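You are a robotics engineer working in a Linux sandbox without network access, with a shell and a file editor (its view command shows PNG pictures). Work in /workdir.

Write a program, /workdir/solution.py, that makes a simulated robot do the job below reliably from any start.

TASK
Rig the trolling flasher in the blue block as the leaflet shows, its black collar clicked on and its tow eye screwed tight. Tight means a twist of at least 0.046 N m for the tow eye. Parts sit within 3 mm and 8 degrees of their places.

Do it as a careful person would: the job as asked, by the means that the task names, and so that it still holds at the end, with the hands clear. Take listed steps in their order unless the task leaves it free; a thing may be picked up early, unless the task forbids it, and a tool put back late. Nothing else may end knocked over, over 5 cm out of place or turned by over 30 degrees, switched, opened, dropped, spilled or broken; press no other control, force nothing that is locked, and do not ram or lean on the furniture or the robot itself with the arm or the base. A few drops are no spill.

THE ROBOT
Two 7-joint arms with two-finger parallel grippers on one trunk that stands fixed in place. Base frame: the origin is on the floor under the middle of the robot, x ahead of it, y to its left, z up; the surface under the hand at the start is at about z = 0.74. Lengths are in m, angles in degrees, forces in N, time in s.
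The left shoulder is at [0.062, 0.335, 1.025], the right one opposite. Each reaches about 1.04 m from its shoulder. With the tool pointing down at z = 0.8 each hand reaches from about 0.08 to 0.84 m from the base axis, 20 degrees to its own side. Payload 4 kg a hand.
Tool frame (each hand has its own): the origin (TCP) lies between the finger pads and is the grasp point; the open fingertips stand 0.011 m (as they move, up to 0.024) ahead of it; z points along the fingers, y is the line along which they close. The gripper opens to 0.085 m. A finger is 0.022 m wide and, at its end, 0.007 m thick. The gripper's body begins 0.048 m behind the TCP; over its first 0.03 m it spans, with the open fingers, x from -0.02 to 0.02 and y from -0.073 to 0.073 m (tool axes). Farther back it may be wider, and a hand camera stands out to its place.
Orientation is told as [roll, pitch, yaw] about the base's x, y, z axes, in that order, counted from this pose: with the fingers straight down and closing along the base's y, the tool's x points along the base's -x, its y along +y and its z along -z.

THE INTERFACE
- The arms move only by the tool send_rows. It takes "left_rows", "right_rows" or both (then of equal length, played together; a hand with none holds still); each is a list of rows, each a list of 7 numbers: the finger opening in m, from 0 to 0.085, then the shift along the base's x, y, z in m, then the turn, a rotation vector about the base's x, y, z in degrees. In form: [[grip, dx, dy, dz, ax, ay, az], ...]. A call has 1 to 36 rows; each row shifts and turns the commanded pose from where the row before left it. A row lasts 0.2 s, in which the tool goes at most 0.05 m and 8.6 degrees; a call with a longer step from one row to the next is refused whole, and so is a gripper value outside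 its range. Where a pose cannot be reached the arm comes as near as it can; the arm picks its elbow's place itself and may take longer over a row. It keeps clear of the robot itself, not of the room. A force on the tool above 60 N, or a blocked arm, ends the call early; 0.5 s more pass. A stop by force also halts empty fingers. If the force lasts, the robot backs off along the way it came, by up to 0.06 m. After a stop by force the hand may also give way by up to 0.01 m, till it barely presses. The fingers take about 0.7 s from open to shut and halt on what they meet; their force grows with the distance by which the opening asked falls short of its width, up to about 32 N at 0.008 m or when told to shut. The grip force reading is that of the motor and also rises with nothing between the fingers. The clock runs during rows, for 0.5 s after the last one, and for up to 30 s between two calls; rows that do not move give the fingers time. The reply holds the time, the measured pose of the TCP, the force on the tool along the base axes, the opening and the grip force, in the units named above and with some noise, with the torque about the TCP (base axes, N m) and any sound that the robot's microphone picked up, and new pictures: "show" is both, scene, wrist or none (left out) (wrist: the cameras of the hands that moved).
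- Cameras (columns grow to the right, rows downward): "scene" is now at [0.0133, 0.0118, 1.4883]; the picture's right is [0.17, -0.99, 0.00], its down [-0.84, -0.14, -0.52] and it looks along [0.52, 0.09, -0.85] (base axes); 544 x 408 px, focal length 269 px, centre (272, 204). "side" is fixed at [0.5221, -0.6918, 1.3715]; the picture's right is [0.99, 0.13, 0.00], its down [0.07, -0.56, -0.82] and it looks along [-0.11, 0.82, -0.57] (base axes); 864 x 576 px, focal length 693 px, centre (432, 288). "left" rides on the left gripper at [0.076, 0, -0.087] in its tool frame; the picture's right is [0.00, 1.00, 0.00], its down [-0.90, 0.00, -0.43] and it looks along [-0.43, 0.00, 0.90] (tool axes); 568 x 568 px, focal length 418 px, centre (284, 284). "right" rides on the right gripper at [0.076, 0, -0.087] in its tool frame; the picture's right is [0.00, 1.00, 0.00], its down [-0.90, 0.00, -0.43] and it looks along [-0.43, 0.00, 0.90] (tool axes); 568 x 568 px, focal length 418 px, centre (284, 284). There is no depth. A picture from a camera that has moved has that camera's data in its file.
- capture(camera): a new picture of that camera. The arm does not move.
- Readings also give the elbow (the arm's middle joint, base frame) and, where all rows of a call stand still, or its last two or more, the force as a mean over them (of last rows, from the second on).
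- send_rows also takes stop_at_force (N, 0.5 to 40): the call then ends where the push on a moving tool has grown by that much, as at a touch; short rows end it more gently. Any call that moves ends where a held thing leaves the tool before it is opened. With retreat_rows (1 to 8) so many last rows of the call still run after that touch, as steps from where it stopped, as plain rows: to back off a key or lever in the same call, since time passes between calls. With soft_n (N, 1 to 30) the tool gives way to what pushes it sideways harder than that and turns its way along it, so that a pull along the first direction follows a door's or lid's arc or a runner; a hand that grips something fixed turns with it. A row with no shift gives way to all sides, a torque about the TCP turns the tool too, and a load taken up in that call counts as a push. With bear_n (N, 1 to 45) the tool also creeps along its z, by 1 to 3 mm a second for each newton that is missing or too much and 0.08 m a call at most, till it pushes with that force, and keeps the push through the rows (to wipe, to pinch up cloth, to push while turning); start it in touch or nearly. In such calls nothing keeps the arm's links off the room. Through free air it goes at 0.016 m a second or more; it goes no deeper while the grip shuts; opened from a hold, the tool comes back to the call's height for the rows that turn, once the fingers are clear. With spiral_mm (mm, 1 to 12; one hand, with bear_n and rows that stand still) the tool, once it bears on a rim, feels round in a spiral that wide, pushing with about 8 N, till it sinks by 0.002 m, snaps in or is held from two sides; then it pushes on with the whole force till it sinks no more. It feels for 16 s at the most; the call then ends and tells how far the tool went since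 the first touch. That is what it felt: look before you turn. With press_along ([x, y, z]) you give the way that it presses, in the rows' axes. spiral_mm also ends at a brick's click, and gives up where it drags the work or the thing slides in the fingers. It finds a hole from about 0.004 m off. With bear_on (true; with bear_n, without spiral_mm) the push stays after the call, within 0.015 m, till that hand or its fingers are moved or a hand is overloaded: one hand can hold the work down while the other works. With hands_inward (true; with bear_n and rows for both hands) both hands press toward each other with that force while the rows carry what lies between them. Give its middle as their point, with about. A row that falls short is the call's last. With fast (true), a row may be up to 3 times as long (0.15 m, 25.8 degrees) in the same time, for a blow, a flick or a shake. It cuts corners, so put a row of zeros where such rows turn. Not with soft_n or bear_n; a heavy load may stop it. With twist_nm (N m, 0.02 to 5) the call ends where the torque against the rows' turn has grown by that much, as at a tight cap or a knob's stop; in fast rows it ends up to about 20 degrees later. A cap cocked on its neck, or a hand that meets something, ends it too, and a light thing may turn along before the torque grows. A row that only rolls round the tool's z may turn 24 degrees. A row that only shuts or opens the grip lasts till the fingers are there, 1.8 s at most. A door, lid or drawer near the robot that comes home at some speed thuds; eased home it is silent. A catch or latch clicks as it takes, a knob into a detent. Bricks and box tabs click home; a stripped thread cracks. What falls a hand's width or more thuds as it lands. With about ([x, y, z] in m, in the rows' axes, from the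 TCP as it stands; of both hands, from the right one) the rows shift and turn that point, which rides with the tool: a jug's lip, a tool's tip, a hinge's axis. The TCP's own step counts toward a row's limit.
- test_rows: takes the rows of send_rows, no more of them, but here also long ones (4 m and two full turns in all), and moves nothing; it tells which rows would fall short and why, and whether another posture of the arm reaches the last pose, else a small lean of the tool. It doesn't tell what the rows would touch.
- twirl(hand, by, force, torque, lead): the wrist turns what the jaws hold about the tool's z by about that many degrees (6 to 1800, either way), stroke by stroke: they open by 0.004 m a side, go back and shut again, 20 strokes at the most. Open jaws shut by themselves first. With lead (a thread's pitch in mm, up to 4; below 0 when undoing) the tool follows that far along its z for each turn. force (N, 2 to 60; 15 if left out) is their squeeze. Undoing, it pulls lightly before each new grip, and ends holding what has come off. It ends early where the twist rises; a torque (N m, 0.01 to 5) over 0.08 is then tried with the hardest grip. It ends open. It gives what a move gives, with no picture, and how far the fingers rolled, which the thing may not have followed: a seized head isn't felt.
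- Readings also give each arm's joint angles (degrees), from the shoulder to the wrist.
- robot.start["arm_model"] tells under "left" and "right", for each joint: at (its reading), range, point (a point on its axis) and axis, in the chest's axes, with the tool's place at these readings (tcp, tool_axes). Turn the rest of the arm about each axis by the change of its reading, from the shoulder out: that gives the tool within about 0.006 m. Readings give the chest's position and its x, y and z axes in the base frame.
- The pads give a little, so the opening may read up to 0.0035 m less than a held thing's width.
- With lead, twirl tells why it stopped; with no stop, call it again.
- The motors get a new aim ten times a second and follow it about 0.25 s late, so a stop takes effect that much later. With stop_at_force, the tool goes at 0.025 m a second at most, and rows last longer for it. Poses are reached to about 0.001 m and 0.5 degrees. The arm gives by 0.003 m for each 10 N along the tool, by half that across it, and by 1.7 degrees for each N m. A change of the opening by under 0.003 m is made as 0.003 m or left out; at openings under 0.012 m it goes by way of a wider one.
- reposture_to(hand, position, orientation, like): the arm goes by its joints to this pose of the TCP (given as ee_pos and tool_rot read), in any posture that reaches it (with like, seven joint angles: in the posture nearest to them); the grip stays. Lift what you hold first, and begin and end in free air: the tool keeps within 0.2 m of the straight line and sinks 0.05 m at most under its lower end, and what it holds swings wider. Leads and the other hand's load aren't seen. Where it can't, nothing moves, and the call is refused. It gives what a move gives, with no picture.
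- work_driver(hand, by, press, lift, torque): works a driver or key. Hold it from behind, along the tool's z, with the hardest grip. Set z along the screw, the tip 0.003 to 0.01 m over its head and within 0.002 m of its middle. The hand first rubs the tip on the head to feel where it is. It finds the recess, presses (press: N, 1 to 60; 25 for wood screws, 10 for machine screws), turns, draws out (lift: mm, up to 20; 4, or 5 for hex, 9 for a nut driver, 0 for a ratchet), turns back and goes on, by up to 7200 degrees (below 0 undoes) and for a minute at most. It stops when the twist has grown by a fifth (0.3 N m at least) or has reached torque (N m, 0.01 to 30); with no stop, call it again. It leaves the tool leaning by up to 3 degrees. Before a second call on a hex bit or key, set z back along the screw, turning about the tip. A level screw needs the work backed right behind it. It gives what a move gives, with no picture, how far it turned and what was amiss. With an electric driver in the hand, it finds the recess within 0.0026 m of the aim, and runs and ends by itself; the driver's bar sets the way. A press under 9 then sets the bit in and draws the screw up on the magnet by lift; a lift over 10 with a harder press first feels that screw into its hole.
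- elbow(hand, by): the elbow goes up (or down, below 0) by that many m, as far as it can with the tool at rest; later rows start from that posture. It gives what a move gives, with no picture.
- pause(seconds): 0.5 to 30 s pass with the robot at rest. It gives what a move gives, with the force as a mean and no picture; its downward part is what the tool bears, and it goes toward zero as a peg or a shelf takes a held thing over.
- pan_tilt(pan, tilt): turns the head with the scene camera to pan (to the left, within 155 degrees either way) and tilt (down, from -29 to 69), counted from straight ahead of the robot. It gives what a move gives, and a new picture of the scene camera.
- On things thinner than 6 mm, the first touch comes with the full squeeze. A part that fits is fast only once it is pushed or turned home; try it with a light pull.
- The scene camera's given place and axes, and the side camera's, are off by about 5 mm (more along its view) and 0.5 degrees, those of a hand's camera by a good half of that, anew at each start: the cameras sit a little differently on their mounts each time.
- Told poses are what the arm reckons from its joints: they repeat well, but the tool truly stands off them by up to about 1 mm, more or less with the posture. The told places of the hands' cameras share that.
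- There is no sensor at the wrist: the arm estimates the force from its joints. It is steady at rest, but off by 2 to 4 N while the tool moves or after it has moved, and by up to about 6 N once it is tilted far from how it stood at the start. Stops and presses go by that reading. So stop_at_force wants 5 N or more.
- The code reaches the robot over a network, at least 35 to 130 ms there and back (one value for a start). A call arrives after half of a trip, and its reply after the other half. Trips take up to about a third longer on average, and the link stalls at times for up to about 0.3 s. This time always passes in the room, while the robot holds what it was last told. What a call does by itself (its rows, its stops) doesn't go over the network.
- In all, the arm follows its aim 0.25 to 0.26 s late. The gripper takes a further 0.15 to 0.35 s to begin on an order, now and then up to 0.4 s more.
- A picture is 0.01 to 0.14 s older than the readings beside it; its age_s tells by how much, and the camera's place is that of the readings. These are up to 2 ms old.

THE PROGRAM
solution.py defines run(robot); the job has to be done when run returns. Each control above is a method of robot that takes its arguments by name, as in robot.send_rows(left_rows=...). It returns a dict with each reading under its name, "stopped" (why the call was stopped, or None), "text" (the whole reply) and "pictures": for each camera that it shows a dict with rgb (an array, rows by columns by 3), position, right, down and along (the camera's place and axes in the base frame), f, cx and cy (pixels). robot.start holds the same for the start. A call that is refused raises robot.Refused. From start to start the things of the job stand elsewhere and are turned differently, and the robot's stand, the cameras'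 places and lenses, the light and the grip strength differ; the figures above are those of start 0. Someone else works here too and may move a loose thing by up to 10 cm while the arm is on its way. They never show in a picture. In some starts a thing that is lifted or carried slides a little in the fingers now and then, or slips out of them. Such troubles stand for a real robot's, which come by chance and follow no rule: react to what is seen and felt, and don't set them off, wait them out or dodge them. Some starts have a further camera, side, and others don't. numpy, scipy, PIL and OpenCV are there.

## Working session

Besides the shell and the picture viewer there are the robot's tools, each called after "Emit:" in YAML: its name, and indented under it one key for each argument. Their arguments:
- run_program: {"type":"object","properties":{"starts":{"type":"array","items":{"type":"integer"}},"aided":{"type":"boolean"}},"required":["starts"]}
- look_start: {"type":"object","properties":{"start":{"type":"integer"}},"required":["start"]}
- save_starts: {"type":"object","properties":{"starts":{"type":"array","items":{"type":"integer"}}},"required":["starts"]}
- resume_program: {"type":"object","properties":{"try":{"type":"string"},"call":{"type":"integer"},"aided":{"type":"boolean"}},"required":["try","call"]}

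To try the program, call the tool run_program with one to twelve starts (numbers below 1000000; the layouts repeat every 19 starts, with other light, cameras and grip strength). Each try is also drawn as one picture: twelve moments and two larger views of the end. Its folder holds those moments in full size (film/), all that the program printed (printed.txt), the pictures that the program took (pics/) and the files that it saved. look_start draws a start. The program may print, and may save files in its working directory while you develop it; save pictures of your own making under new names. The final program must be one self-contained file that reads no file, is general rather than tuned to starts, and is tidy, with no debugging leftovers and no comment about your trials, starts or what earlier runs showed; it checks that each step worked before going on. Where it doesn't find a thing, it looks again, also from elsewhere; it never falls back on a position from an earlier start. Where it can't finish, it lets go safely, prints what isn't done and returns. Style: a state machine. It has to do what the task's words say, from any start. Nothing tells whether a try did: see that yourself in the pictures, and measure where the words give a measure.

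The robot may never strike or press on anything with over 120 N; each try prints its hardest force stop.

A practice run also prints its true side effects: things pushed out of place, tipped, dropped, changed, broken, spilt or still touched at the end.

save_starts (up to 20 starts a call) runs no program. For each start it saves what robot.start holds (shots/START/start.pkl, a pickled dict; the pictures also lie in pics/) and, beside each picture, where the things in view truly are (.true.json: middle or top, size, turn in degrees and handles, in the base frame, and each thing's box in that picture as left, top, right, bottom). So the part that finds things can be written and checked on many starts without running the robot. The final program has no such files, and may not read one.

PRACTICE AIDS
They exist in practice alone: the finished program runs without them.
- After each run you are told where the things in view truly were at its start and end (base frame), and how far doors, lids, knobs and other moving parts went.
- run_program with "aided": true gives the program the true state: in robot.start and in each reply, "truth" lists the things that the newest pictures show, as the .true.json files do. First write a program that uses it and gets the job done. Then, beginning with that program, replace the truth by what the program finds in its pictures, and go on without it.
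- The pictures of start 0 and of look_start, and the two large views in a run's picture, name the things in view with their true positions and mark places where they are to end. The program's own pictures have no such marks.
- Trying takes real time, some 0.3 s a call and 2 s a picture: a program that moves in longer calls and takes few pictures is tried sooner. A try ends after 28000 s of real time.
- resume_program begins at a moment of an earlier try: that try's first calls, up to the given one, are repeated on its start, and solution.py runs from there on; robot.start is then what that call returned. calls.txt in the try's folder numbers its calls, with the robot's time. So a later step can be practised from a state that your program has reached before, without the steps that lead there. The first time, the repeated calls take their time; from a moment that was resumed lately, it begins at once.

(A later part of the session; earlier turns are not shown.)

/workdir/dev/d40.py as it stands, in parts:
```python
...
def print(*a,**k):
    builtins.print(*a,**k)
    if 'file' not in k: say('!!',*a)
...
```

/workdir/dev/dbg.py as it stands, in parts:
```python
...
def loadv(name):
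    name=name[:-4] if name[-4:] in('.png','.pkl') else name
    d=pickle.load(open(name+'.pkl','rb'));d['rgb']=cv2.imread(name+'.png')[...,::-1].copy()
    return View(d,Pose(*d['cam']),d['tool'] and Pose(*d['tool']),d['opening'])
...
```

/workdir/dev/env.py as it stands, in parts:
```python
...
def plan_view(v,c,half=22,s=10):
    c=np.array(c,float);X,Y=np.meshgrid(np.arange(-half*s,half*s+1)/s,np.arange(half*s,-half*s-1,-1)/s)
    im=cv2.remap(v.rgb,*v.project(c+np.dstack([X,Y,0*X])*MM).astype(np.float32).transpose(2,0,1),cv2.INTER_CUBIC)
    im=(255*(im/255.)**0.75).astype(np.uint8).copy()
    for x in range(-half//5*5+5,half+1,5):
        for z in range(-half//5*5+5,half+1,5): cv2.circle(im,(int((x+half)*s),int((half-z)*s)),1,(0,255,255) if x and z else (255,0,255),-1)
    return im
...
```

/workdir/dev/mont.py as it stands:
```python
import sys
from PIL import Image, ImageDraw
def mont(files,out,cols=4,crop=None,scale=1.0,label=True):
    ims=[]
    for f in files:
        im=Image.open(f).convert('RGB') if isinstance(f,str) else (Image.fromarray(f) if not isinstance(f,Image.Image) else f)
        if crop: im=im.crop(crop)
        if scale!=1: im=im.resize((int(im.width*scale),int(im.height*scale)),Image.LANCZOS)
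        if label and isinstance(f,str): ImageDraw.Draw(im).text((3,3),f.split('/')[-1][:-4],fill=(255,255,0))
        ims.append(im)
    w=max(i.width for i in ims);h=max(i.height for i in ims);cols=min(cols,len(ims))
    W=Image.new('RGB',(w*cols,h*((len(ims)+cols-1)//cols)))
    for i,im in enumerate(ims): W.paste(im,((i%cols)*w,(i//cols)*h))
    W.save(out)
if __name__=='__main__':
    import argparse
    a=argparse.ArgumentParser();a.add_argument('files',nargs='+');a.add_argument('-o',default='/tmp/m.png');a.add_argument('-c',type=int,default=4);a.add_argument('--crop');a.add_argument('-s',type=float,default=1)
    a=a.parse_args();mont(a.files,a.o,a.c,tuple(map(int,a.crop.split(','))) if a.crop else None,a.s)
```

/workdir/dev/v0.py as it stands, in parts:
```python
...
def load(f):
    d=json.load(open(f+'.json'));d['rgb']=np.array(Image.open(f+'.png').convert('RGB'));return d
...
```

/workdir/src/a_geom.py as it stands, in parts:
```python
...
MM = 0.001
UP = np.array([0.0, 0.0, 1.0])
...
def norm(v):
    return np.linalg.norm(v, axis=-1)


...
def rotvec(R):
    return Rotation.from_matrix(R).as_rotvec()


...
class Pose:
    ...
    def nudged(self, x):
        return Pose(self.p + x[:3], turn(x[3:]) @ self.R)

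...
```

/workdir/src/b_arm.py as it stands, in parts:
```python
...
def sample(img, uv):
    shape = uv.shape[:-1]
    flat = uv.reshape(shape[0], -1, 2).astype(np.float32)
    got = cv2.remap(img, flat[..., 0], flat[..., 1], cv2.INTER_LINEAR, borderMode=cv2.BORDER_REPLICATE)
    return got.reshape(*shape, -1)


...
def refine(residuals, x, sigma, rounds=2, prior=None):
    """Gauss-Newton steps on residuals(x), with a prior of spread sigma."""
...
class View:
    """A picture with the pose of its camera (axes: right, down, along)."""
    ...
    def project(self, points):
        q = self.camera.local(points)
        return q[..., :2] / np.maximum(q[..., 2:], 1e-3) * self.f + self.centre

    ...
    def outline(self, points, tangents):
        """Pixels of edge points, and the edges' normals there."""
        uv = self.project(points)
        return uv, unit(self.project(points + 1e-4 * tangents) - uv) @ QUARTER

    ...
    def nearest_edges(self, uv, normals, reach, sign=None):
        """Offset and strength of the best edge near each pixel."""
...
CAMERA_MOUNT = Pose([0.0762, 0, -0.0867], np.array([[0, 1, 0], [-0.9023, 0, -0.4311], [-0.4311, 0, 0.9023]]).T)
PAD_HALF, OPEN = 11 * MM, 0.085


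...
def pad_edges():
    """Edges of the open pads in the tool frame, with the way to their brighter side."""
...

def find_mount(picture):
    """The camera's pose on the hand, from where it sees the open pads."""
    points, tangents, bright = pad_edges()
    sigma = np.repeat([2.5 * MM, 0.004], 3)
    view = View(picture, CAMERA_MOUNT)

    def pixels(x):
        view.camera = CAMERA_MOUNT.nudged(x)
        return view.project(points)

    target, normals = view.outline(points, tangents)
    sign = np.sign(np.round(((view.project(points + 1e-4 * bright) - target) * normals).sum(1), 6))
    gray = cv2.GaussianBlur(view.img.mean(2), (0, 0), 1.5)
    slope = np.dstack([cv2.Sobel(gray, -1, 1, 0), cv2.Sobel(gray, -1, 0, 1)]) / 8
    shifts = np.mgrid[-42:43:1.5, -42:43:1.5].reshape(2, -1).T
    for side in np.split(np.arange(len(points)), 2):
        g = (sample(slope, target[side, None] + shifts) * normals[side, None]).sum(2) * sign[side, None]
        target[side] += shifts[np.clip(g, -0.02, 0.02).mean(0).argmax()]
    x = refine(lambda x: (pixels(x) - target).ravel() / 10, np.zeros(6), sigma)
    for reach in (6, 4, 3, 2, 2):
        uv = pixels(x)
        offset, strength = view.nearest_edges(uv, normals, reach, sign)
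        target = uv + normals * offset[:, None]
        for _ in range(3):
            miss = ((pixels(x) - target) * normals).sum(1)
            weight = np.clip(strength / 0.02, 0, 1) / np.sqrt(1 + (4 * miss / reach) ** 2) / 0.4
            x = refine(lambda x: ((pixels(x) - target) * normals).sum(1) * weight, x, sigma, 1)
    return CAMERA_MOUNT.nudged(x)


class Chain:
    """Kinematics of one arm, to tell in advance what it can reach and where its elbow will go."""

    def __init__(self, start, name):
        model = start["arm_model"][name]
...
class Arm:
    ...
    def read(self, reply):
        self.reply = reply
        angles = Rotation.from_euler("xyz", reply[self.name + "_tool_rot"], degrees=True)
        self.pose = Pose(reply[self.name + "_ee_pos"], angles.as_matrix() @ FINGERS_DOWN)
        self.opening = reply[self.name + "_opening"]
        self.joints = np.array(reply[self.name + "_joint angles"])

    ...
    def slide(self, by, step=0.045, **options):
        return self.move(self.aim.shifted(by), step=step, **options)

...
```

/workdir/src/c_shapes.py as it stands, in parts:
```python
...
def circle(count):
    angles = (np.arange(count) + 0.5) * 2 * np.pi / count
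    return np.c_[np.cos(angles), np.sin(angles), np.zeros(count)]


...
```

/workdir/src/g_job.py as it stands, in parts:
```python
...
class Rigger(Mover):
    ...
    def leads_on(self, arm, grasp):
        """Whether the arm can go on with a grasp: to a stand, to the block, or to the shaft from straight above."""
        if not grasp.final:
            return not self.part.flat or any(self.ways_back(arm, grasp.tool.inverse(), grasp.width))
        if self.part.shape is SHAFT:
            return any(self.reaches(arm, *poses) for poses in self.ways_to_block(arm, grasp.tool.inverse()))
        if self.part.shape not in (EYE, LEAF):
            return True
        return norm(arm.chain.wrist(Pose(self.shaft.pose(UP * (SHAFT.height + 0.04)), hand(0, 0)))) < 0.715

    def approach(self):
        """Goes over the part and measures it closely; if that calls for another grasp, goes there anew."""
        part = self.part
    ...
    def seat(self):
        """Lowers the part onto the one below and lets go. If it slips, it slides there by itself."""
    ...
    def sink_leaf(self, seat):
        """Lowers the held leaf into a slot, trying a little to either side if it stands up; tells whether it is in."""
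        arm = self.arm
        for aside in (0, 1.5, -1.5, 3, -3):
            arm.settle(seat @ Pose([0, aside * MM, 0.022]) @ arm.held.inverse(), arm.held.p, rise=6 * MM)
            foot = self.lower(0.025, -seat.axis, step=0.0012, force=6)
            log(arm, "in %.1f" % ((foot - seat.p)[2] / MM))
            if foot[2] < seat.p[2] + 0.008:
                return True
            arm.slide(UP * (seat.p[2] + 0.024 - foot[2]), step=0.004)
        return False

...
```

```bash
cd /workdir && sed -n 150,160p src/b_arm.py; ls runs/040_start215/pics | head; cat > dev/tmount.py <<'E'
exec(open('/workdir/dev/env.py').read())
import json
out=[];ims=[]
for d in sorted(glob.glob('/workdir/runs/'+sys.argv[1])):
    for side in('left','right'):
        fs=sorted(glob.glob(d+'/pics/*%s.png'%side))
        if not fs or not os.path.basename(fs[0]).startswith('000'): continue
        j=json.load(open(fs[0][:-4]+'.json'));pic=dict(rgb=cv2.imread(fs[0])[...,::-1].copy(),f=j['f'],cx=j['cx'],cy=j['cy'])
        m=find_mount(pic);v=View(pic,m);points,t,b=pad_edges();uv,n=v.outline(points,t)
        sign=np.sign(np.round(((v.project(points+1e-4*b)-uv)*n).sum(1),6))
        o,s=v.nearest_edges(uv,n,2,sign)
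        print(d.split('/')[-1],side[0],np.round((m.p-CAMERA_MOUNT.p)/MM,1),np.round(np.degrees(rotvec(m.R@CAMERA_MOUNT.R.T)),2),'good %.2f'%np.mean((abs(o)<.7)&(s>.01)),'f',j['f'])
        if len(sys.argv)>2:
            im=cv2.resize(pic['rgb'],None,fx=1.5,fy=1.5,interpolation=cv2.INTER_CUBIC)
            for u in uv: cv2.circle(im,tuple(np.round(((u+.5)*1.5-.5)*16).astype(int)),14,(0,255,255),-1,cv2.LINE_AA,4)
            ims.append(im)
if ims: mont(ims,'/tmp/m.png',2)
E
python3 dev/tmount.py "040_start*"; python3 dev/tmount.py "040_start215" 1
```

```text
        for _ in range(3):
            miss = ((pixels(x) - target) * normals).sum(1)
            weight = np.clip(strength / 0.02, 0, 1) / np.sqrt(1 + (4 * miss / reach) ** 2) / 0.4
            x = refine(lambda x: ((pixels(x) - target) * normals).sum(1) * weight, x, sigma, 1)
    return CAMERA_MOUNT.nudged(x)


class Chain:
    """Kinematics of one arm, to tell in advance what it can reach and where its elbow will go."""

    def __init__(self, start, name):
000_left.json
000_left.png
000_right.json
000_right.png
000_scene.json
000_scene.png
000_side.json
000_side.png
005_left.json
005_left.png
040_start212 l [-1.7  2.6  1. ] [-0.41  0.03  0.24] good 0.99 f 417.7
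040_start212 r [-2.4  2.   4.3] [ 0.27 -0.02 -0.4 ] good 0.75 f 417.7
040_start213 l [-1.5  1.1 -0.2] [ 0.08  0.03 -0.24] good 0.98 f 417.7
040_start213 r [-1.4 -1.4  5. ] [-0.11 -0.13 -0.03] good 0.98 f 417.7
040_start214 l [-1.7 -1.  -1.5] [-0.08  0.15 -0.1 ] good 0.98 f 417.7
040_start214 r [-0.6 -2.1  0.1] [-0.02  0.11 -0.07] good 0.97 f 417.7
040_start215 l [-4.3  0.9  1.8] [-0.26  0.22 -0.04] good 0.98 f 417.7
040_start215 r [-5.2  1.   0.4] [ 0.01  0.04 -0.05] good 0.62 f 417.7
040_start216 l [ 0.5 -0.6 -7.1] [ 0.03  0.16 -0.3 ] good 1.00 f 417.7
040_start216 r [ 1.  -0.5 -0.3] [0.09 0.13 0.24] good 1.00 f 417.7
040_start217 l [-2.1 -0.6  3. ] [ 0.01  0.08 -0.01] good 0.99 f 417.7
040_start217 r [ 0.6  0.6 -2.6] [-0.05  0.04 -0.09] good 0.95 f 417.7
040_start218 l [ 2.9  2.  -0.9] [ 0.09 -0.11 -0.05] good 0.95 f 417.7
040_start218 r [-2.9  1.2  0.5] [0.01 0.2  0.04] good 0.98 f 417.7
040_start219 l [-3.2 -2.9  0.6] [-0.25  0.08  0.14] good 1.00 f 417.7
040_start219 r [2.4 0.2 1.3] [-0.51 -0.07  0.24] good 0.99 f 417.7
040_start215 l [-4.3  0.9  1.8] [-0.26  0.22 -0.04] good 0.98 f 417.7
040_start215 r [-5.2  1.   0.4] [ 0.01  0.04 -0.05] good 0.62 f 417.7
```

View /tmp/m.png

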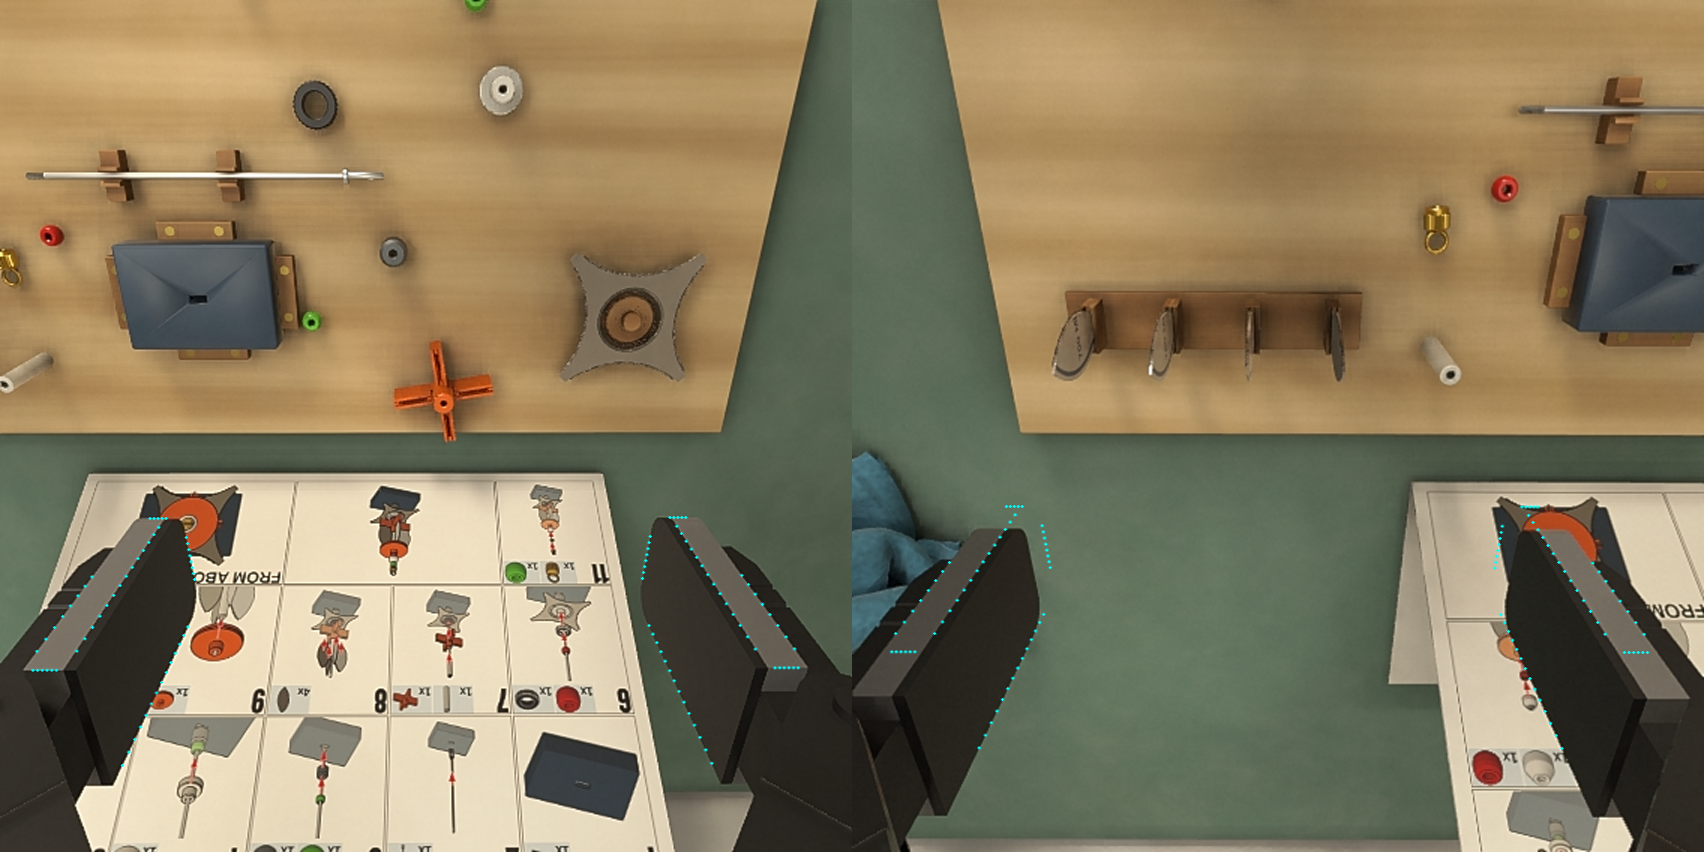

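```bash
cd /workdir && python3 dev/tmount.py "0*_start*" > /tmp/mounts.txt; wc -l /tmp/mounts.txt; sort -k1.10 /tmp/mounts.txt | awk '{g=$(NF-2); if (g<0.9) print}'
```

```text
332 /tmp/mounts.txt
026_start104 l [ 4.1 -2.6 -6.3] [ 0.11 -0.09  0.32] good 0.79 f 417.7
030_start128 r [-3.1  1.   5.3] [ 0.07 -0.49  0.36] good 0.82 f 417.7
040_start212 r [-2.4  2.   4.3] [ 0.27 -0.02 -0.4 ] good 0.75 f 417.7
040_start215 r [-5.2  1.   0.4] [ 0.01  0.04 -0.05] good 0.62 f 417.7
016_start6 l [-3.5  2.4  6. ] [-0.13 -0.02 -0.16] good 0.83 f 417.7
017_start6 l [-3.5  2.4  6. ] [-0.13 -0.02 -0.16] good 0.83 f 417.7
```

```bash
cd /workdir && python3 - <<'E'
import sys
sys.path.insert(0,'/workdir/dev'); from sub import sub
s=open('src/b_arm.py').read()
a=s.index('def find_mount(picture):');b=s.index('class Chain:')
new='''def find_mount(picture):
    """The camera's pose on the hand, from where it sees the open pads: the best fit from some likely shifts."""
    points, tangents, bright = pad_edges()
    view = View(picture, CAMERA_MOUNT)
    uv, normals = view.outline(points, tangents)
    sign = np.sign(np.round(((view.project(points + 1e-4 * bright) - uv) * normals).sum(1), 6))
    gray = cv2.GaussianBlur(view.img.mean(2), (0, 0), 1.5)
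    slope = np.dstack([cv2.Sobel(gray, -1, 1, 0), cv2.Sobel(gray, -1, 0, 1)]) / 8
    shifts = np.mgrid[-11:11.1:0.8, -11:11.1:0.8, -16:16.1:0.8].reshape(3, -1).T * MM
    merits = np.concatenate([
        np.clip((sample(slope, view.project(points - some[:, None])) * normals).sum(2) * sign, -0.02, 0.02).mean(1)
        for some in np.array_split(shifts, 8)])

    def pixels(x):
        view.camera = CAMERA_MOUNT.nudged(x)
        return view.project(points)

    fits = []
    for _ in range(6):
        x = np.r_[shifts[merits.argmax()], 0, 0, 0]
        merits[norm(shifts - x[:3]) < 2.5 * MM] = -1
        for reach in (4, 3, 2, 2, 2):
            uv = pixels(x)
            offset, strength = view.nearest_edges(uv, normals, reach, sign)
            target = uv + normals * offset[:, None]
            for _ in range(3):
                miss = ((pixels(x) - target) * normals).sum(1)
                weight = np.clip(strength / 0.02, 0, 1) / np.sqrt(1 + (4 * miss / reach) ** 2) / 0.4
                x = refine(lambda x: ((pixels(x) - target) * normals).sum(1) * weight, x, MOUNT_PLAY, 1)
        fits.append((weight.sum(), x))
    return CAMERA_MOUNT.nudged(max(fits, key=lambda each: each[0])[1])


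'''
new=new.replace('some[:, None]','batch[:, None]').replace('for some in','for batch in')
s=s[:a]+new+s[b:]
s=s.replace("PAD_HALF, OPEN = 11 * MM, 0.085\n","MOUNT_PLAY = np.repeat([3 * MM, 0.004], 3)\nPAD_HALF, OPEN = 11 * MM, 0.085\n")
open('src/b_arm.py','w').write(s)
E
time python3 dev/tmount.py "0*_start*" > /tmp/mounts2.txt; awk '{g=$(NF-2); if (g<0.93) print}' /tmp/mounts2.txt; python3 - <<'E'
import re,numpy as np
def rd(f):
    o={}
    for l in open(f):
        m=re.match(r'(\S+ .) \[(.*?)\] \[(.*?)\] good (\S+)',l);o[m[1]]=np.array((m[2]+' '+m[3]+' '+m[4]).split(),float)
    return o
a,b=rd('/tmp/mounts.txt'),rd('/tmp/mounts2.txt')
for k in a:
    if abs(a[k]-b[k])[:3].max()>.45 or abs(a[k]-b[k])[3:6].max()>.15: print(k,a[k],b[k])
v=np.unique(np.array(list(b.values())),axis=0);print(len(v),v.mean(0),v.std(0),abs(v).max(0))
E
```

```text
016_start6 l [-3.5   2.4   6.   -0.13 -0.02 -0.16  0.83] [-3.7   2.8   6.3  -0.3   0.12  0.17  0.95]
017_start6 l [-3.5   2.4   6.   -0.13 -0.02 -0.16  0.83] [-3.7   2.8   6.3  -0.3   0.12  0.17  0.95]
026_start104 l [ 4.1  -2.6  -6.3   0.11 -0.09  0.32  0.79] [ 3.7  -2.7  -7.4   0.36  0.21  0.03  0.99]
030_start128 r [-3.1   1.    5.3   0.07 -0.49  0.36  0.82] [-3.4   0.4   5.6   0.26 -0.22 -0.14  1.  ]
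040_start212 r [-2.4   2.    4.3   0.27 -0.02 -0.4   0.75] [-2.6   2.    5.2   0.28  0.13 -0.39  1.  ]
040_start215 r [-5.2   1.    0.4   0.01  0.04 -0.05  0.62] [-5.2   0.9   7.4   0.07 -0.   -0.14  0.97]
302 [-0.31953642 -0.00860927 -0.29470199 -0.02317881  0.04466887  0.01407285
  0.98761589] [2.0538566  1.69793175 3.02221988 0.18038543 0.16300283 0.17183361
 0.01628426] [5.6  5.4  7.4  0.56 0.52 0.52 1.  ]
real	1m58.185s
user	1m43.561s
sys	0m15.312s
```

```bash
cd /workdir && cat > /tmp/t1.py <<'E'
exec(open('/workdir/dev/env.py').read())
ims=[]
for f,c in (('040_start214/v114a',(0.512,-0.26)),('040_start214/v114b',(0.512,-0.26)),('040_start216/v108a',(0.461,-0.31)),('040_start216/v108b',(0.461,-0.31)),('040_start217/v109a',(0.461,-0.41)),('040_start217/v109b',(0.461,-0.41))):
    v=loadv(glob.glob('/workdir/runs/%s*.png'%f)[0]);ims.append(plan_view(v,(*c,0.780),half=20,s=12))
for f in ('040_start214/v113a','040_start216/v107a','040_start217/v108a'):
    ims.append(cv2.resize(loadv(glob.glob('/workdir/runs/%s*.png'%f)[0]).rgb,(481,481)))
mont(ims,'/tmp/m.png',3)
E
python3 /tmp/t1.py
```

```text
(no output)
```

View /tmp/m.png

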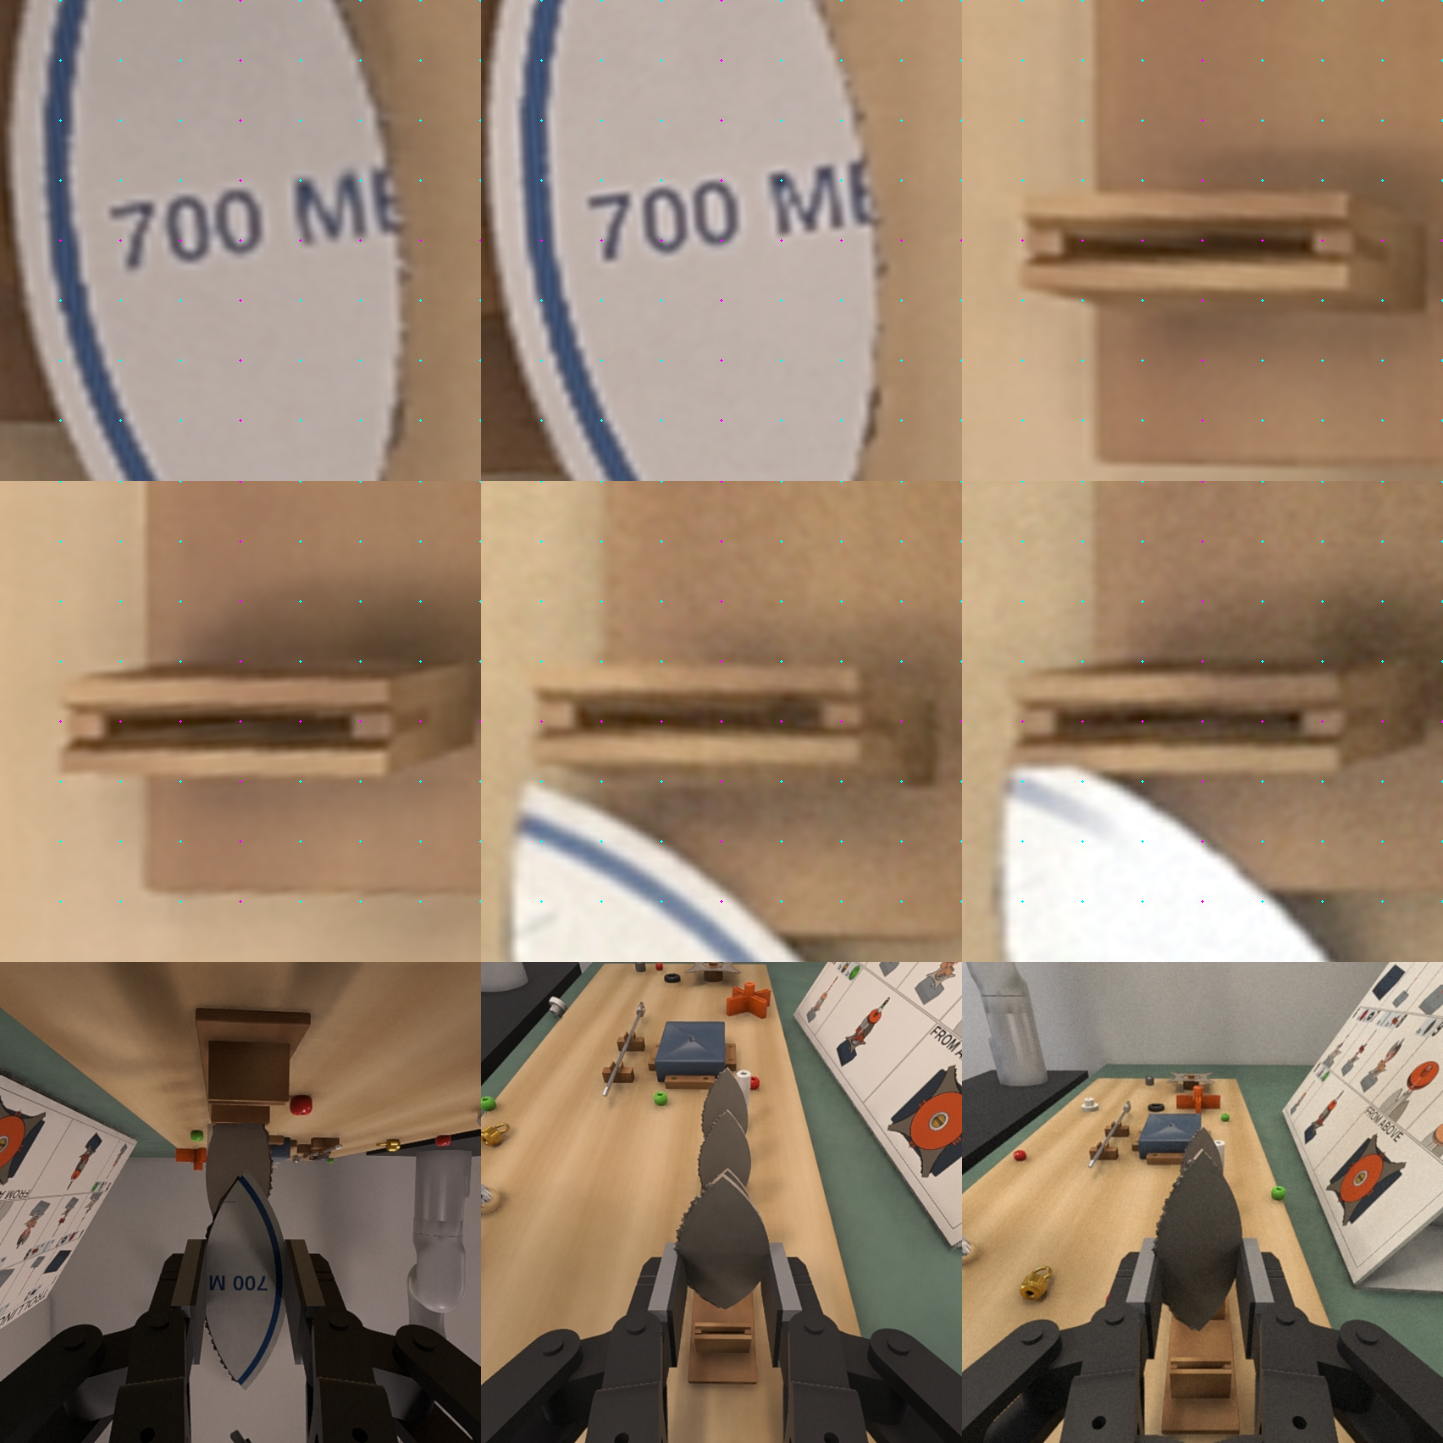

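```bash
cd /workdir && python3 - <<'E'
import sys
sys.path.insert(0,'/workdir/dev'); from sub import sub
sub('g_job.py','''        """Lowers the held leaf into a slot, trying a little to either side if it stands up; tells whether it is in."""
        arm = self.arm
        for aside in (0, 1.5, -1.5, 3, -3):
''','''        """Lowers the held leaf into a slot and tells whether it is in.

        If it stands up, it is tried a little to either side, in finer steps once it has found the slot's mouth.
        """
        arm, asides, in_mouth = self.arm, [0, 1.5, -1.5, 3, -3], False
        while asides:
            aside = asides.pop(0)
''')
sub('g_job.py','''                return True
            arm.slide(UP * (seat.p[2] + 0.024 - foot[2]), step=0.004)
''','''                return True
            if foot[2] < seat.p[2] + 0.0125 and not in_mouth:
                asides, in_mouth = [aside + step for step in (0.7, -0.7, 1.3, -1.3, 0.3, -0.3)], True
            arm.slide(UP * (seat.p[2] + 0.024 - foot[2]), step=0.004)
''')
E
sed -n 215,345p src/b_arm.py; cat dev/kinflat.py; cat dev/kinhem.py; grep -h " in [-0-9]" runs/02[2-5]*/log.txt | awk '{printf "%s ", $2}' | cut -c1-1500
```

```text
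        track = []
        for pose in poses:
            last, q = q, self.solve(q, pose, 6)
            if q is None or not self.within(q) or (track and abs(q - last).max() > 13):
                return None
            track.append(q)
        return track

    def hops(self, a, b):
        """Stops on the straight way by the joints from a to b, between which the tool neither swings wide nor sags."""
        places = np.array([self.forward(q)[0].p for q in np.linspace(a, b, 9)])
        swings = norm(places - np.linspace(places[0], places[-1], 9)).max()
        if swings < 0.12 and places[[0, -1], 2].min() - places[:, 2].min() < 0.03 and abs(b - a).max() < 165:
            return [b]
        return self.hops(a, (a + b) / 2) + self.hops((a + b) / 2, b)

    def lifted(self, q, height):
        """A posture like q with the tool at a height at least, drawn toward the shoulder if that is out of reach."""
        pose = self.forward(q)[0]
        pose = pose.shifted(UP * max(0.0, height - pose.p[2]))
        while norm(self.wrist(pose)) > 0.71:
            pose = pose.shifted(-0.01 * unit(self.wrist(pose) * [1, 1, 0]))
        return self.solve(q, pose, 25)


class Arm:
    """One arm with its gripper and camera. Rows are steps of the commanded pose, which is kept as aim."""

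    def __init__(self, robot, name):
        self.robot, self.name = robot, name
        self.chain = Chain(robot.start, name)
        self.mount = CAMERA_MOUNT
        self.load, self.held, self.lost, self.width = None, None, None, 0.0
        self.read(robot.start)
        self.aim, self.grip = self.pose, min(OPEN, self.opening)
        self.heard = ""

    def read(self, reply):
        self.reply = reply
        angles = Rotation.from_euler("xyz", reply[self.name + "_tool_rot"], degrees=True)
        self.pose = Pose(reply[self.name + "_ee_pos"], angles.as_matrix() @ FINGERS_DOWN)
        self.opening = reply[self.name + "_opening"]
        self.joints = np.array(reply[self.name + "_joint angles"])

    def rows(self, poses, step=0.045, turn_step=8.0):
        rows, last = [], self.aim
        for pose in poses:
            change = np.r_[pose.p - last.p, np.degrees(rotvec(pose.R @ last.R.T))]
            count = int(np.ceil(max(norm(change[:3]) / step, norm(change[3:]) / turn_step, 1e-9)))
            rows += [[self.grip, *map(float, change / count)]] * count
            last = pose
        return rows

    def move(self, *poses, step=0.045, turn_step=8.0, rest=0, show=None, **options):
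        """Moves through poses and tells whether it got to the last."""
        rows = self.rows(poses, step, turn_step) + [[self.grip, 0, 0, 0, 0, 0, 0]] * rest
        for first in range(0, len(rows), 36):
            batch = rows[first:first + 36]
            if show and first + 36 >= len(rows):
                options["show"] = show
            self.read(self.robot.send_rows(**{self.name + "_rows": batch}, **options))
            self.heard += self.reply["text"]
            for row in batch:
                self.aim = self.aim.nudged(np.r_[row[1:4], np.radians(row[4:])])
            astray = norm(self.pose.p - self.aim.p) > 6 * MM or norm(rotvec(self.pose.R @ self.aim.R.T)) > 0.04
            if self.reply["stopped"] or astray or "bear_n" in options:
                self.aim = self.pose
                self.check_load()
                return False
            self.check_load()
        return True

    def press(self, force, way, *poses, rest=4, turn_step=0.7):
        """Pushes along a way, also while it moves slowly through poses."""
        self.move(*poses, step=0.004, turn_step=turn_step, rest=rest, bear_n=force, press_along=list(map(float, way)))

    def take_stock(self):
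        """Reads anew where the arm is, after a call that was broken off."""
        self.read(self.robot.pause(seconds=0.5))
        self.aim = self.pose

    def check_load(self):
        if self.load and self.opening < max(self.width / 2, self.width - 5 * MM):
            name, self.load, self.lost = self.load.kind.name, None, self.pose @ self.held
            raise Trouble("the %s slipped from the fingers" % name)

    def settle(self, pose, point=(0, 0, 0), rise=9 * MM):
        """Comes down to a pose again and again, aiming off till a point of the tool stands where it should."""
        offset = np.zeros(3)
        for _ in range(4):
            aim = pose.shifted(offset)
            self.move(aim.shifted([2 * MM, 2 * MM, rise]),
                      *[aim.shifted(UP * rise * k / 6) for k in (3, 2, 1, 0)], rest=1)
            miss = pose(point) - self.pose(point)
            if norm(miss[:2]) < 0.35 * MM:
                break
            offset += 0.8 * np.clip(miss, -2 * MM, 2 * MM)

    def slide(self, by, step=0.045, **options):
        return self.move(self.aim.shifted(by), step=step, **options)

    def set_grip(self, opening, rest=2):
        self.grip = float(np.clip(opening, 0, OPEN))
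        self.move(rest=rest)

    def reposture(self, pose, joints):
        angles = Rotation.from_matrix(pose.R @ FINGERS_DOWN).as_euler("xyz", degrees=True)
        try:
            self.read(self.robot.reposture_to(hand=self.name, position=pose.p.tolist(), orientation=angles.tolist(),
                                              like=joints.tolist()))
        except self.robot.Refused:
            return False
        self.aim = pose if norm(pose.p - self.pose.p) < 4 * MM else self.pose
        self.check_load()
        return True

    def look(self, *poses, **options):
        """A picture of the hand's camera, taken at rest after the given move."""
        self.move(*poses, rest=2, show="wrist", **options)
        pictures = self.reply["pictures"]
        picture = pictures.get(self.name) or self.robot.capture(camera=self.name)["pictures"][self.name]
        return View(picture, self.pose @ self.mount, self.pose, self.opening)
"""kinflat.py leaf|star|shaft|steep|base seeds... : planner test for a dropped flat part"""
exec(open('/workdir/dev/replan.py').read().split('if __name__')[0])
what=sys.argv[1]
def forward(job,n):
    while len(job.rig)<n:
        due=sorted([t for t in job.bench.loose if job.is_due(t)],key=lambda t:-job.from_block(t.middle))[0];job.part=due
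        if due.shape is SHAFT: due.pose=Pose(job.block.pose(UP*(BLOCK.height-TAB_DEPTH)),job.block.pose.R);job.shaft=due
        elif due.shape is LEAF: due.slot=len(job.rigged(LEAF));due.pose=job.leaf_seat(due.slot)
        else: due.pose=Pose(job.shaft.pose(UP*job.seat_height()),job.block.pose.R)
        job.count_in()
for seed in map(int,sys.argv[2:]):
    rng=np.random.default_rng(seed);r,job=make(seed%19);b=job.bench
    forward(job,{'star':4,'shaft':0}.get(what,12));n0=len(job.rig)
    part=sorted([t for t in b.loose if job.is_due(t)],key=lambda t:-job.from_block(t.middle))[0];src=part.middle;part.fallen=True
    for _ in range(9999):
        s=rng.uniform(0,1)**2;xy=src*(1-s)+job.block.pose.p*s+np.r_[rng.normal(0,.04,2),0];z=BOARD_Z
        R={'leaf':spin(rng.uniform(0,360))@pitch(90)@spin(rng.choice([90,-90])),'star':spin(rng.uniform(0,90)),'shaft':spin(rng.normal(-90,25))@pitch(91)@spin(90+rng.uniform(-42,42)),
           'steep':spin(rng.uniform(0,360))@turn([rng.uniform(-.7,.7),0,0])@pitch(rng.uniform(40,140)),'base':spin(rng.normal(0,5)+rng.choice([0,180]))@pitch(90)@spin(rng.choice([90,-90]))}[what]
        if what=='base': xy=src+[rng.normal(0,.008),rng.choice([-.0225,.0225]),0];z+=.006
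        part.pose=part.shape.resting(R,xy,z);c=b.cloud(part);c=c[c[:,2]>BOARD_Z+.0085*(what=='base')]
        if b.inset(xy)>.012 and cKDTree(c).query(part.cloud)[0].min()>(.002 if what=='base' else .005) and job.from_block(xy)>.07: break
    job.part=part;job.arm=job.arms[0];print(seed,'n=%d'%n0,end=' ');play(job,job.approach)
"""kinhem.py seeds... : planner test for a part moved by someone to a tight place"""
exec(open('/workdir/dev/kinflat.py').read().split("for seed in")[0].replace("what=sys.argv[1]",""))
for seed in eval(sys.argv[1]):
    rng=np.random.default_rng(seed);t0=time.time();r,job=make(seed%19);b=job.bench
    forward(job,int(rng.choice([1,2,3,5,6,7,13,14,15,16,17])));n0=len(job.rig)
    part=sorted([t for t in b.loose if job.is_due(t)],key=lambda t:job.from_block(t.middle))[0];src=part.middle
    c=b.cloud(part);c=c[c[:,2]<BOARD_Z+.04];tree=cKDTree(c[:,:2]);R=part.pose.R if abs(lean(part.pose.axis)-25)>20 else np.eye(3)
    for k in range(5000):
        xy=(src if k<300 else job.block.pose.p)+np.r_[rng.uniform(-.1,.1,2),0]
        part.pose=part.shape.resting(spin(rng.uniform(0,360))@R,xy,BOARD_Z)
        if b.inset(xy)>.012 and .004<tree.query(part.cloud[:,:2])[0].min()<.012 and job.from_block(xy)>.05: break
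    LOG.clear();LOG.append('%s n=%d from block %s gap %.0f:'%(part.kind.name,n0,(xy-job.block.pose.p)[:2].round(3),tree.query(part.cloud[:,:2])[0].min()/MM))
    job.part=part;state=job.approach;n=0;job.arm=job.arms[0]
    while len(job.rig)==n0 and n<60:
        try:
            nm=state.__name__;t1=time.time();state=state();n+=1
            if nm=='slide_part': LOG.append('-> %s (%.0fs)'%((part.middle-job.block.pose.p)[:2].round(3),time.time()-t1))
        except Trouble as e:
            LOG.append('\n   TROUBLE %s in %s'%(e,state.__name__));break
    print(seed,'%.0fs'%(time.time()-t0),' '.join(LOG).replace('settled ','>'),'' if len(job.rig)>n0 else 'FAIL',flush=True)
18.6 -0.1 0.2 0.1 0.5 0.6 2.5 19.0 1.2 1.0 1.1 2.2 3.2 1.9 1.5 1.4 -0.1 -0.1 1.5 1.4 0.8 1.4 0.7 1.7 -0.1 1.4 0.4 3.0 -2.5 2.2 0.4 2.8 1.3 -1.5 0.9 1.1 -0.3 -0.1 -0.2 -0.3 0.2 -2.0 -2.1 -2.0 -2.0 0.2 0.0 0.4 0.2 0.5 0.5 1.6 1.1 2.3 3.6 2.8 0.4 19.7 20.1 3.1 0.8 0.9 2.1 2.0 0.6 -0.3 2.0 1.2 1.0 -0.1 1.6 0.7 20.3 0.8 1.6 -0.7 1.3 -0.8 15.2 15.2 -3.1 19.3 19.4 0.2 6.4 16.2 16.1 16.1 16.0 5.3 16.1 16.0 16.2 16.4 5.0 0.2 -0.3 0.0 17.5 17.6 2.6 -0.1 15.3 15.8 -1.5 1.0 17.3 17.2 10.0 -2.0 18.9 0.0 1.5 -0.4 -0.0 -0.1 -0.7 1.5 0.2 0.3 -0.6 1.9 2.9 -0.1 3.8 1.3 0.1 1.6 0.2 0.1 0.2 0.2 1.8 -0.2 0.9 0.6 -0.6 2.7 0.2 0.1 -0.4 0.7 0.5 2.0 -0.3 0.7 0.0 -0.1 -0.6 -2.3 0.1 0.4 0.1 -3.1 -2.6 -3.2 -3.3 16.7 1.1 0.6 0.0 0.6 2.1 0.9 1.2 0.5 0.6 2.9 -0.5 -1.1 -0.6 -0.9 2.4 -0.6 0.1 0.2 0.1 2.3 -0.0 -0.2 -0.4 0.8 
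```

```bash
cd /workdir
export OMP_NUM_THREADS=1; (timeout 500 python3 dev/kinflat.py steep 0 1 2 3 4 5 > /tmp/o1.txt 2>&1; timeout 300 python3 dev/kinflat.py base 0 1 2 >> /tmp/o1.txt 2>&1 ) & (timeout 500 python3 dev/kinflat.py shaft 0 1 2 3 4 5 > /tmp/o2.txt 2>&1) & python3 dev/strip.py; wc solution.py; awk 'length>120' solution.py | head; grep -n "free_spots" solution.py; sed -n 1,45p solution.py; wait; cat /tmp/o1.txt /tmp/o2.txt | cut -c1-400
```

```text
unused in edges 570 {'eye'}
unused in edges 592 {'eye'}
undefined set()
2962 lines; 0 over 120; 35 dropped
  2961  18575 152055 solution.py
2243:    def free_spots(self, least=0.02):
2256:        for spot, gap in self.free_spots():
"""Rigs the trolling flasher in the blue block, in the order of its leaflet.

The parts are found by fitting their shapes to the pictures of the hand cameras. The job itself is the state machine
Rigger at the end of this file:

    get_bearings -> survey -> next_part -> approach -> take -> one of
        stand_shaft -> draw_back                          the shaft, into the block
        thread -> seat -> (press_collar) -> draw_back     a part with a bore, onto the shaft
        slot_leaf                                         a leaf, into the carrier
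        start_eye -> tighten                              the tow eye, onto the shaft's tip
        set_down or put_back                              a part that is in the way or needs another grip
    -> next_part; after the last part: check_rig -> (turn_square, set_plumb) -> finish

A state that finds something amiss raises Trouble. That leads to recover, which tries again or looks for the part;
after several troubles in one step it leads to finish, which lets go and tells what is left undone.
"""
import collections
import contextlib
import copy
import itertools

import cv2
import numpy as np
from scipy.sparse import csr_matrix
from scipy.sparse.csgraph import dijkstra
from scipy.spatial import cKDTree
from scipy.spatial.distance import cdist
from scipy.spatial.transform import Rotation

MM = 0.001
UP = np.array([0.0, 0.0, 1.0])
FINGERS_DOWN = np.diag([-1.0, 1.0, -1.0])
TABLE_Z, BOARD_Z = 0.74, 0.758
QUARTER = np.array([[0.0, 1.0], [-1.0, 0.0]])


class Trouble(Exception):
    """A step did not work out."""


# ---------------------------------------------------------------- geometry

def unit(v):
    v = np.asarray(v, float)
    return v / np.maximum(np.linalg.norm(v, axis=-1, keepdims=True), 1e-12)
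0 n=12 40s leaf at [ 0.056 -0.085  0.018] az -144 lean 115: [approach 9s] [approach 9s] <drag 5> touch r(-29,-11) -> [ 0.04 -0.12] az -132 (6s) <turn 16> touch r(12,0) -> [ 0.04 -0.12] az 89 (4s) <drag 21> touch r(-29,0) -> [ 0.02 -0.32] az 89 (4s) <drag 9> touch r(-29,0) -> [ 0.02 -0.4 ] az 89 (4s) shut r(-90,3) in 1.0 r(-90,-68) shut r(179,-7) in 1.0 r(0,-7) 
1 n=12 28s leaf at [ 0.05  -0.104  0.026] az -72 lean 131: shut r(99,23) set down r(118,-17) <turn 17> touch r(-26,0) -> [-0.05 -0.14] az 89 (5s) <drag 21> touch r(59,0) -> [ 0.   -0.34] az 89 (4s) <drag 7> touch r(59,0) -> [ 0.  -0.4] az 89 (4s) shut r(89,-3) in 1.0 r(88,68) shut r(178,-7) in 1.0 r(0,-7) 
2 n=12 31s leaf at [ 0.078 -0.106  0.025] az 125 lean 129: [approach 6s] shut r(-55,13) set down r(-40,-25) <turn 15> touch l(174,0) -> [-0.02  0.17] az -90 (5s) <drag 19> touch l(-30,0) -> [-0.02  0.35] az -90 (4s) <drag 6> touch l(-29,0) -> [-0.02  0.4 ] az -90 (4s) shut l(-90,-27) in 1.0 l(-91,43) shut r(-1,-8) in 1.0 r(0,-8) 
3 n=12 25s leaf at [ 0.131 -0.244  0.017] az -7 lean 111: shut r(-19,-16) set down r(46,9) <turn 15> touch r(81,0) -> [-0.06  0.14] az 179 (5s) <drag 19> touch r(60,12) -> [0.12 0.14] az 179 (5s) <drag 6> touch r(60,11) -> [0.17 0.14] az 179 (4s) shut r(0,19) in 1.0 r(-90,-52) shut r(179,-7) in 1.0 r(0,-8) 
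4 n=12 53s leaf at [ 0.064 -0.068  0.021] az -153 lean 121: [approach 8s] [approach 7s] <shove 2> touch r(-59,-11) -> [ 0.06 -0.07] az -153 (3s) <drag 6> touch r(-89,0) -> [ 0.04 -0.12] az -139 (7s) <turn 6> touch r(5,0) -> [ 0.04 -0.12] az -179 (6s) <drag 9> touch r(-30,0) -> [ 0.12 -0.11] az -179 (6s) <drag 6> touch r(-29,0) -> [ 0.17 -0.11] az -179 (7s) shut r(0,2) in 1.0 r(-90,-67) shut r(179,
5 n=12 30s leaf at [ 0.051 -0.079  0.024] az -173 lean 125: [approach 6s] shut r(20,29) set down r(-12,-9) <turn 10> touch r(132,0) -> [-0.03 -0.14] az 89 (5s) <drag 21> touch r(30,0) -> [-0.03 -0.34] az 89 (4s) <drag 7> touch r(59,0) -> [-0.03 -0.4 ] az 89 (4s) shut r(89,-3) in 1.0 r(90,67) shut r(-179,-7) in 1.0 r(0,-7) 
0 n=12 24s leaf at [ 0.074 -0.162  0.006] az -179 lean 89: <shove 2> touch r(0,0) -> [ 0.07 -0.16] az -179 (3s) <drag 5> touch r(0,0) -> [ 0.01 -0.15] az -179 (4s) <turn 11> touch r(-34,0) -> [ 0.01 -0.15] az 89 (4s) <drag 21> touch r(-29,0) -> [ 0.01 -0.35] az 89 (4s) <drag 6> touch r(-29,0) -> [ 0.01 -0.4 ] az 89 (4s) shut r(-90,3) in 1.0 r(-90,-68) shut r(179,-7) in 1.0 r(0,-7) 
1 n=12 24s leaf at [ 0.074 -0.208  0.006] az 2 lean 89: <drag 8> touch r(0,12) -> [ 0.   -0.23] az 2 (5s) <turn 11> touch r(37,0) -> [ 0.   -0.23] az 89 (4s) <drag 13> touch r(59,0) -> [ 0.   -0.35] az 89 (4s) <drag 6> touch r(59,0) -> [ 0.  -0.4] az 89 (4s) shut r(89,-3) in 1.0 r(88,68) shut r(-1,-8) in 1.0 r(0,-7) 
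2 n=12 8s leaf at [ 0.07  -0.208  0.006] az 178 lean 89: <drag 6> touch r(0,12) -> [ 0.12 -0.21] az 178 (4s) shut r(178,-9) in 1.0 r(88,80) shut r(-1,-8) in 1.0 r(0,-8) 
0 n=0 3s shaft at [-0.068  0.056  0.004] az -102 lean 90: shut r(-102,-32) in 22.5 r(31,58) 
1 n=0 2s shaft at [-0.069  0.126  0.004] az -90 lean 90: shut r(-90,-32) in 22.5 r(-10,58) 
2 n=0 3s shaft at [ 0.112 -0.063  0.004] az -86 lean 90: shut r(-86,-32) in 22.5 r(-15,57) 
3 n=0 2s shaft at [-0.073  0.026  0.004] az -99 lean 90: shut r(-99,-32) in 22.5 r(0,57) 
4 n=0 6s shaft at [-0.078 -0.037  0.004] az -69 lean 90: shut r(110,50) in 22.5 r(-28,-39) 
5 n=0 3s shaft at [-0.045 -0.088  0.004] az -15 lean 90: shut r(-15,-32) in 22.5 r(-11,58) 
```

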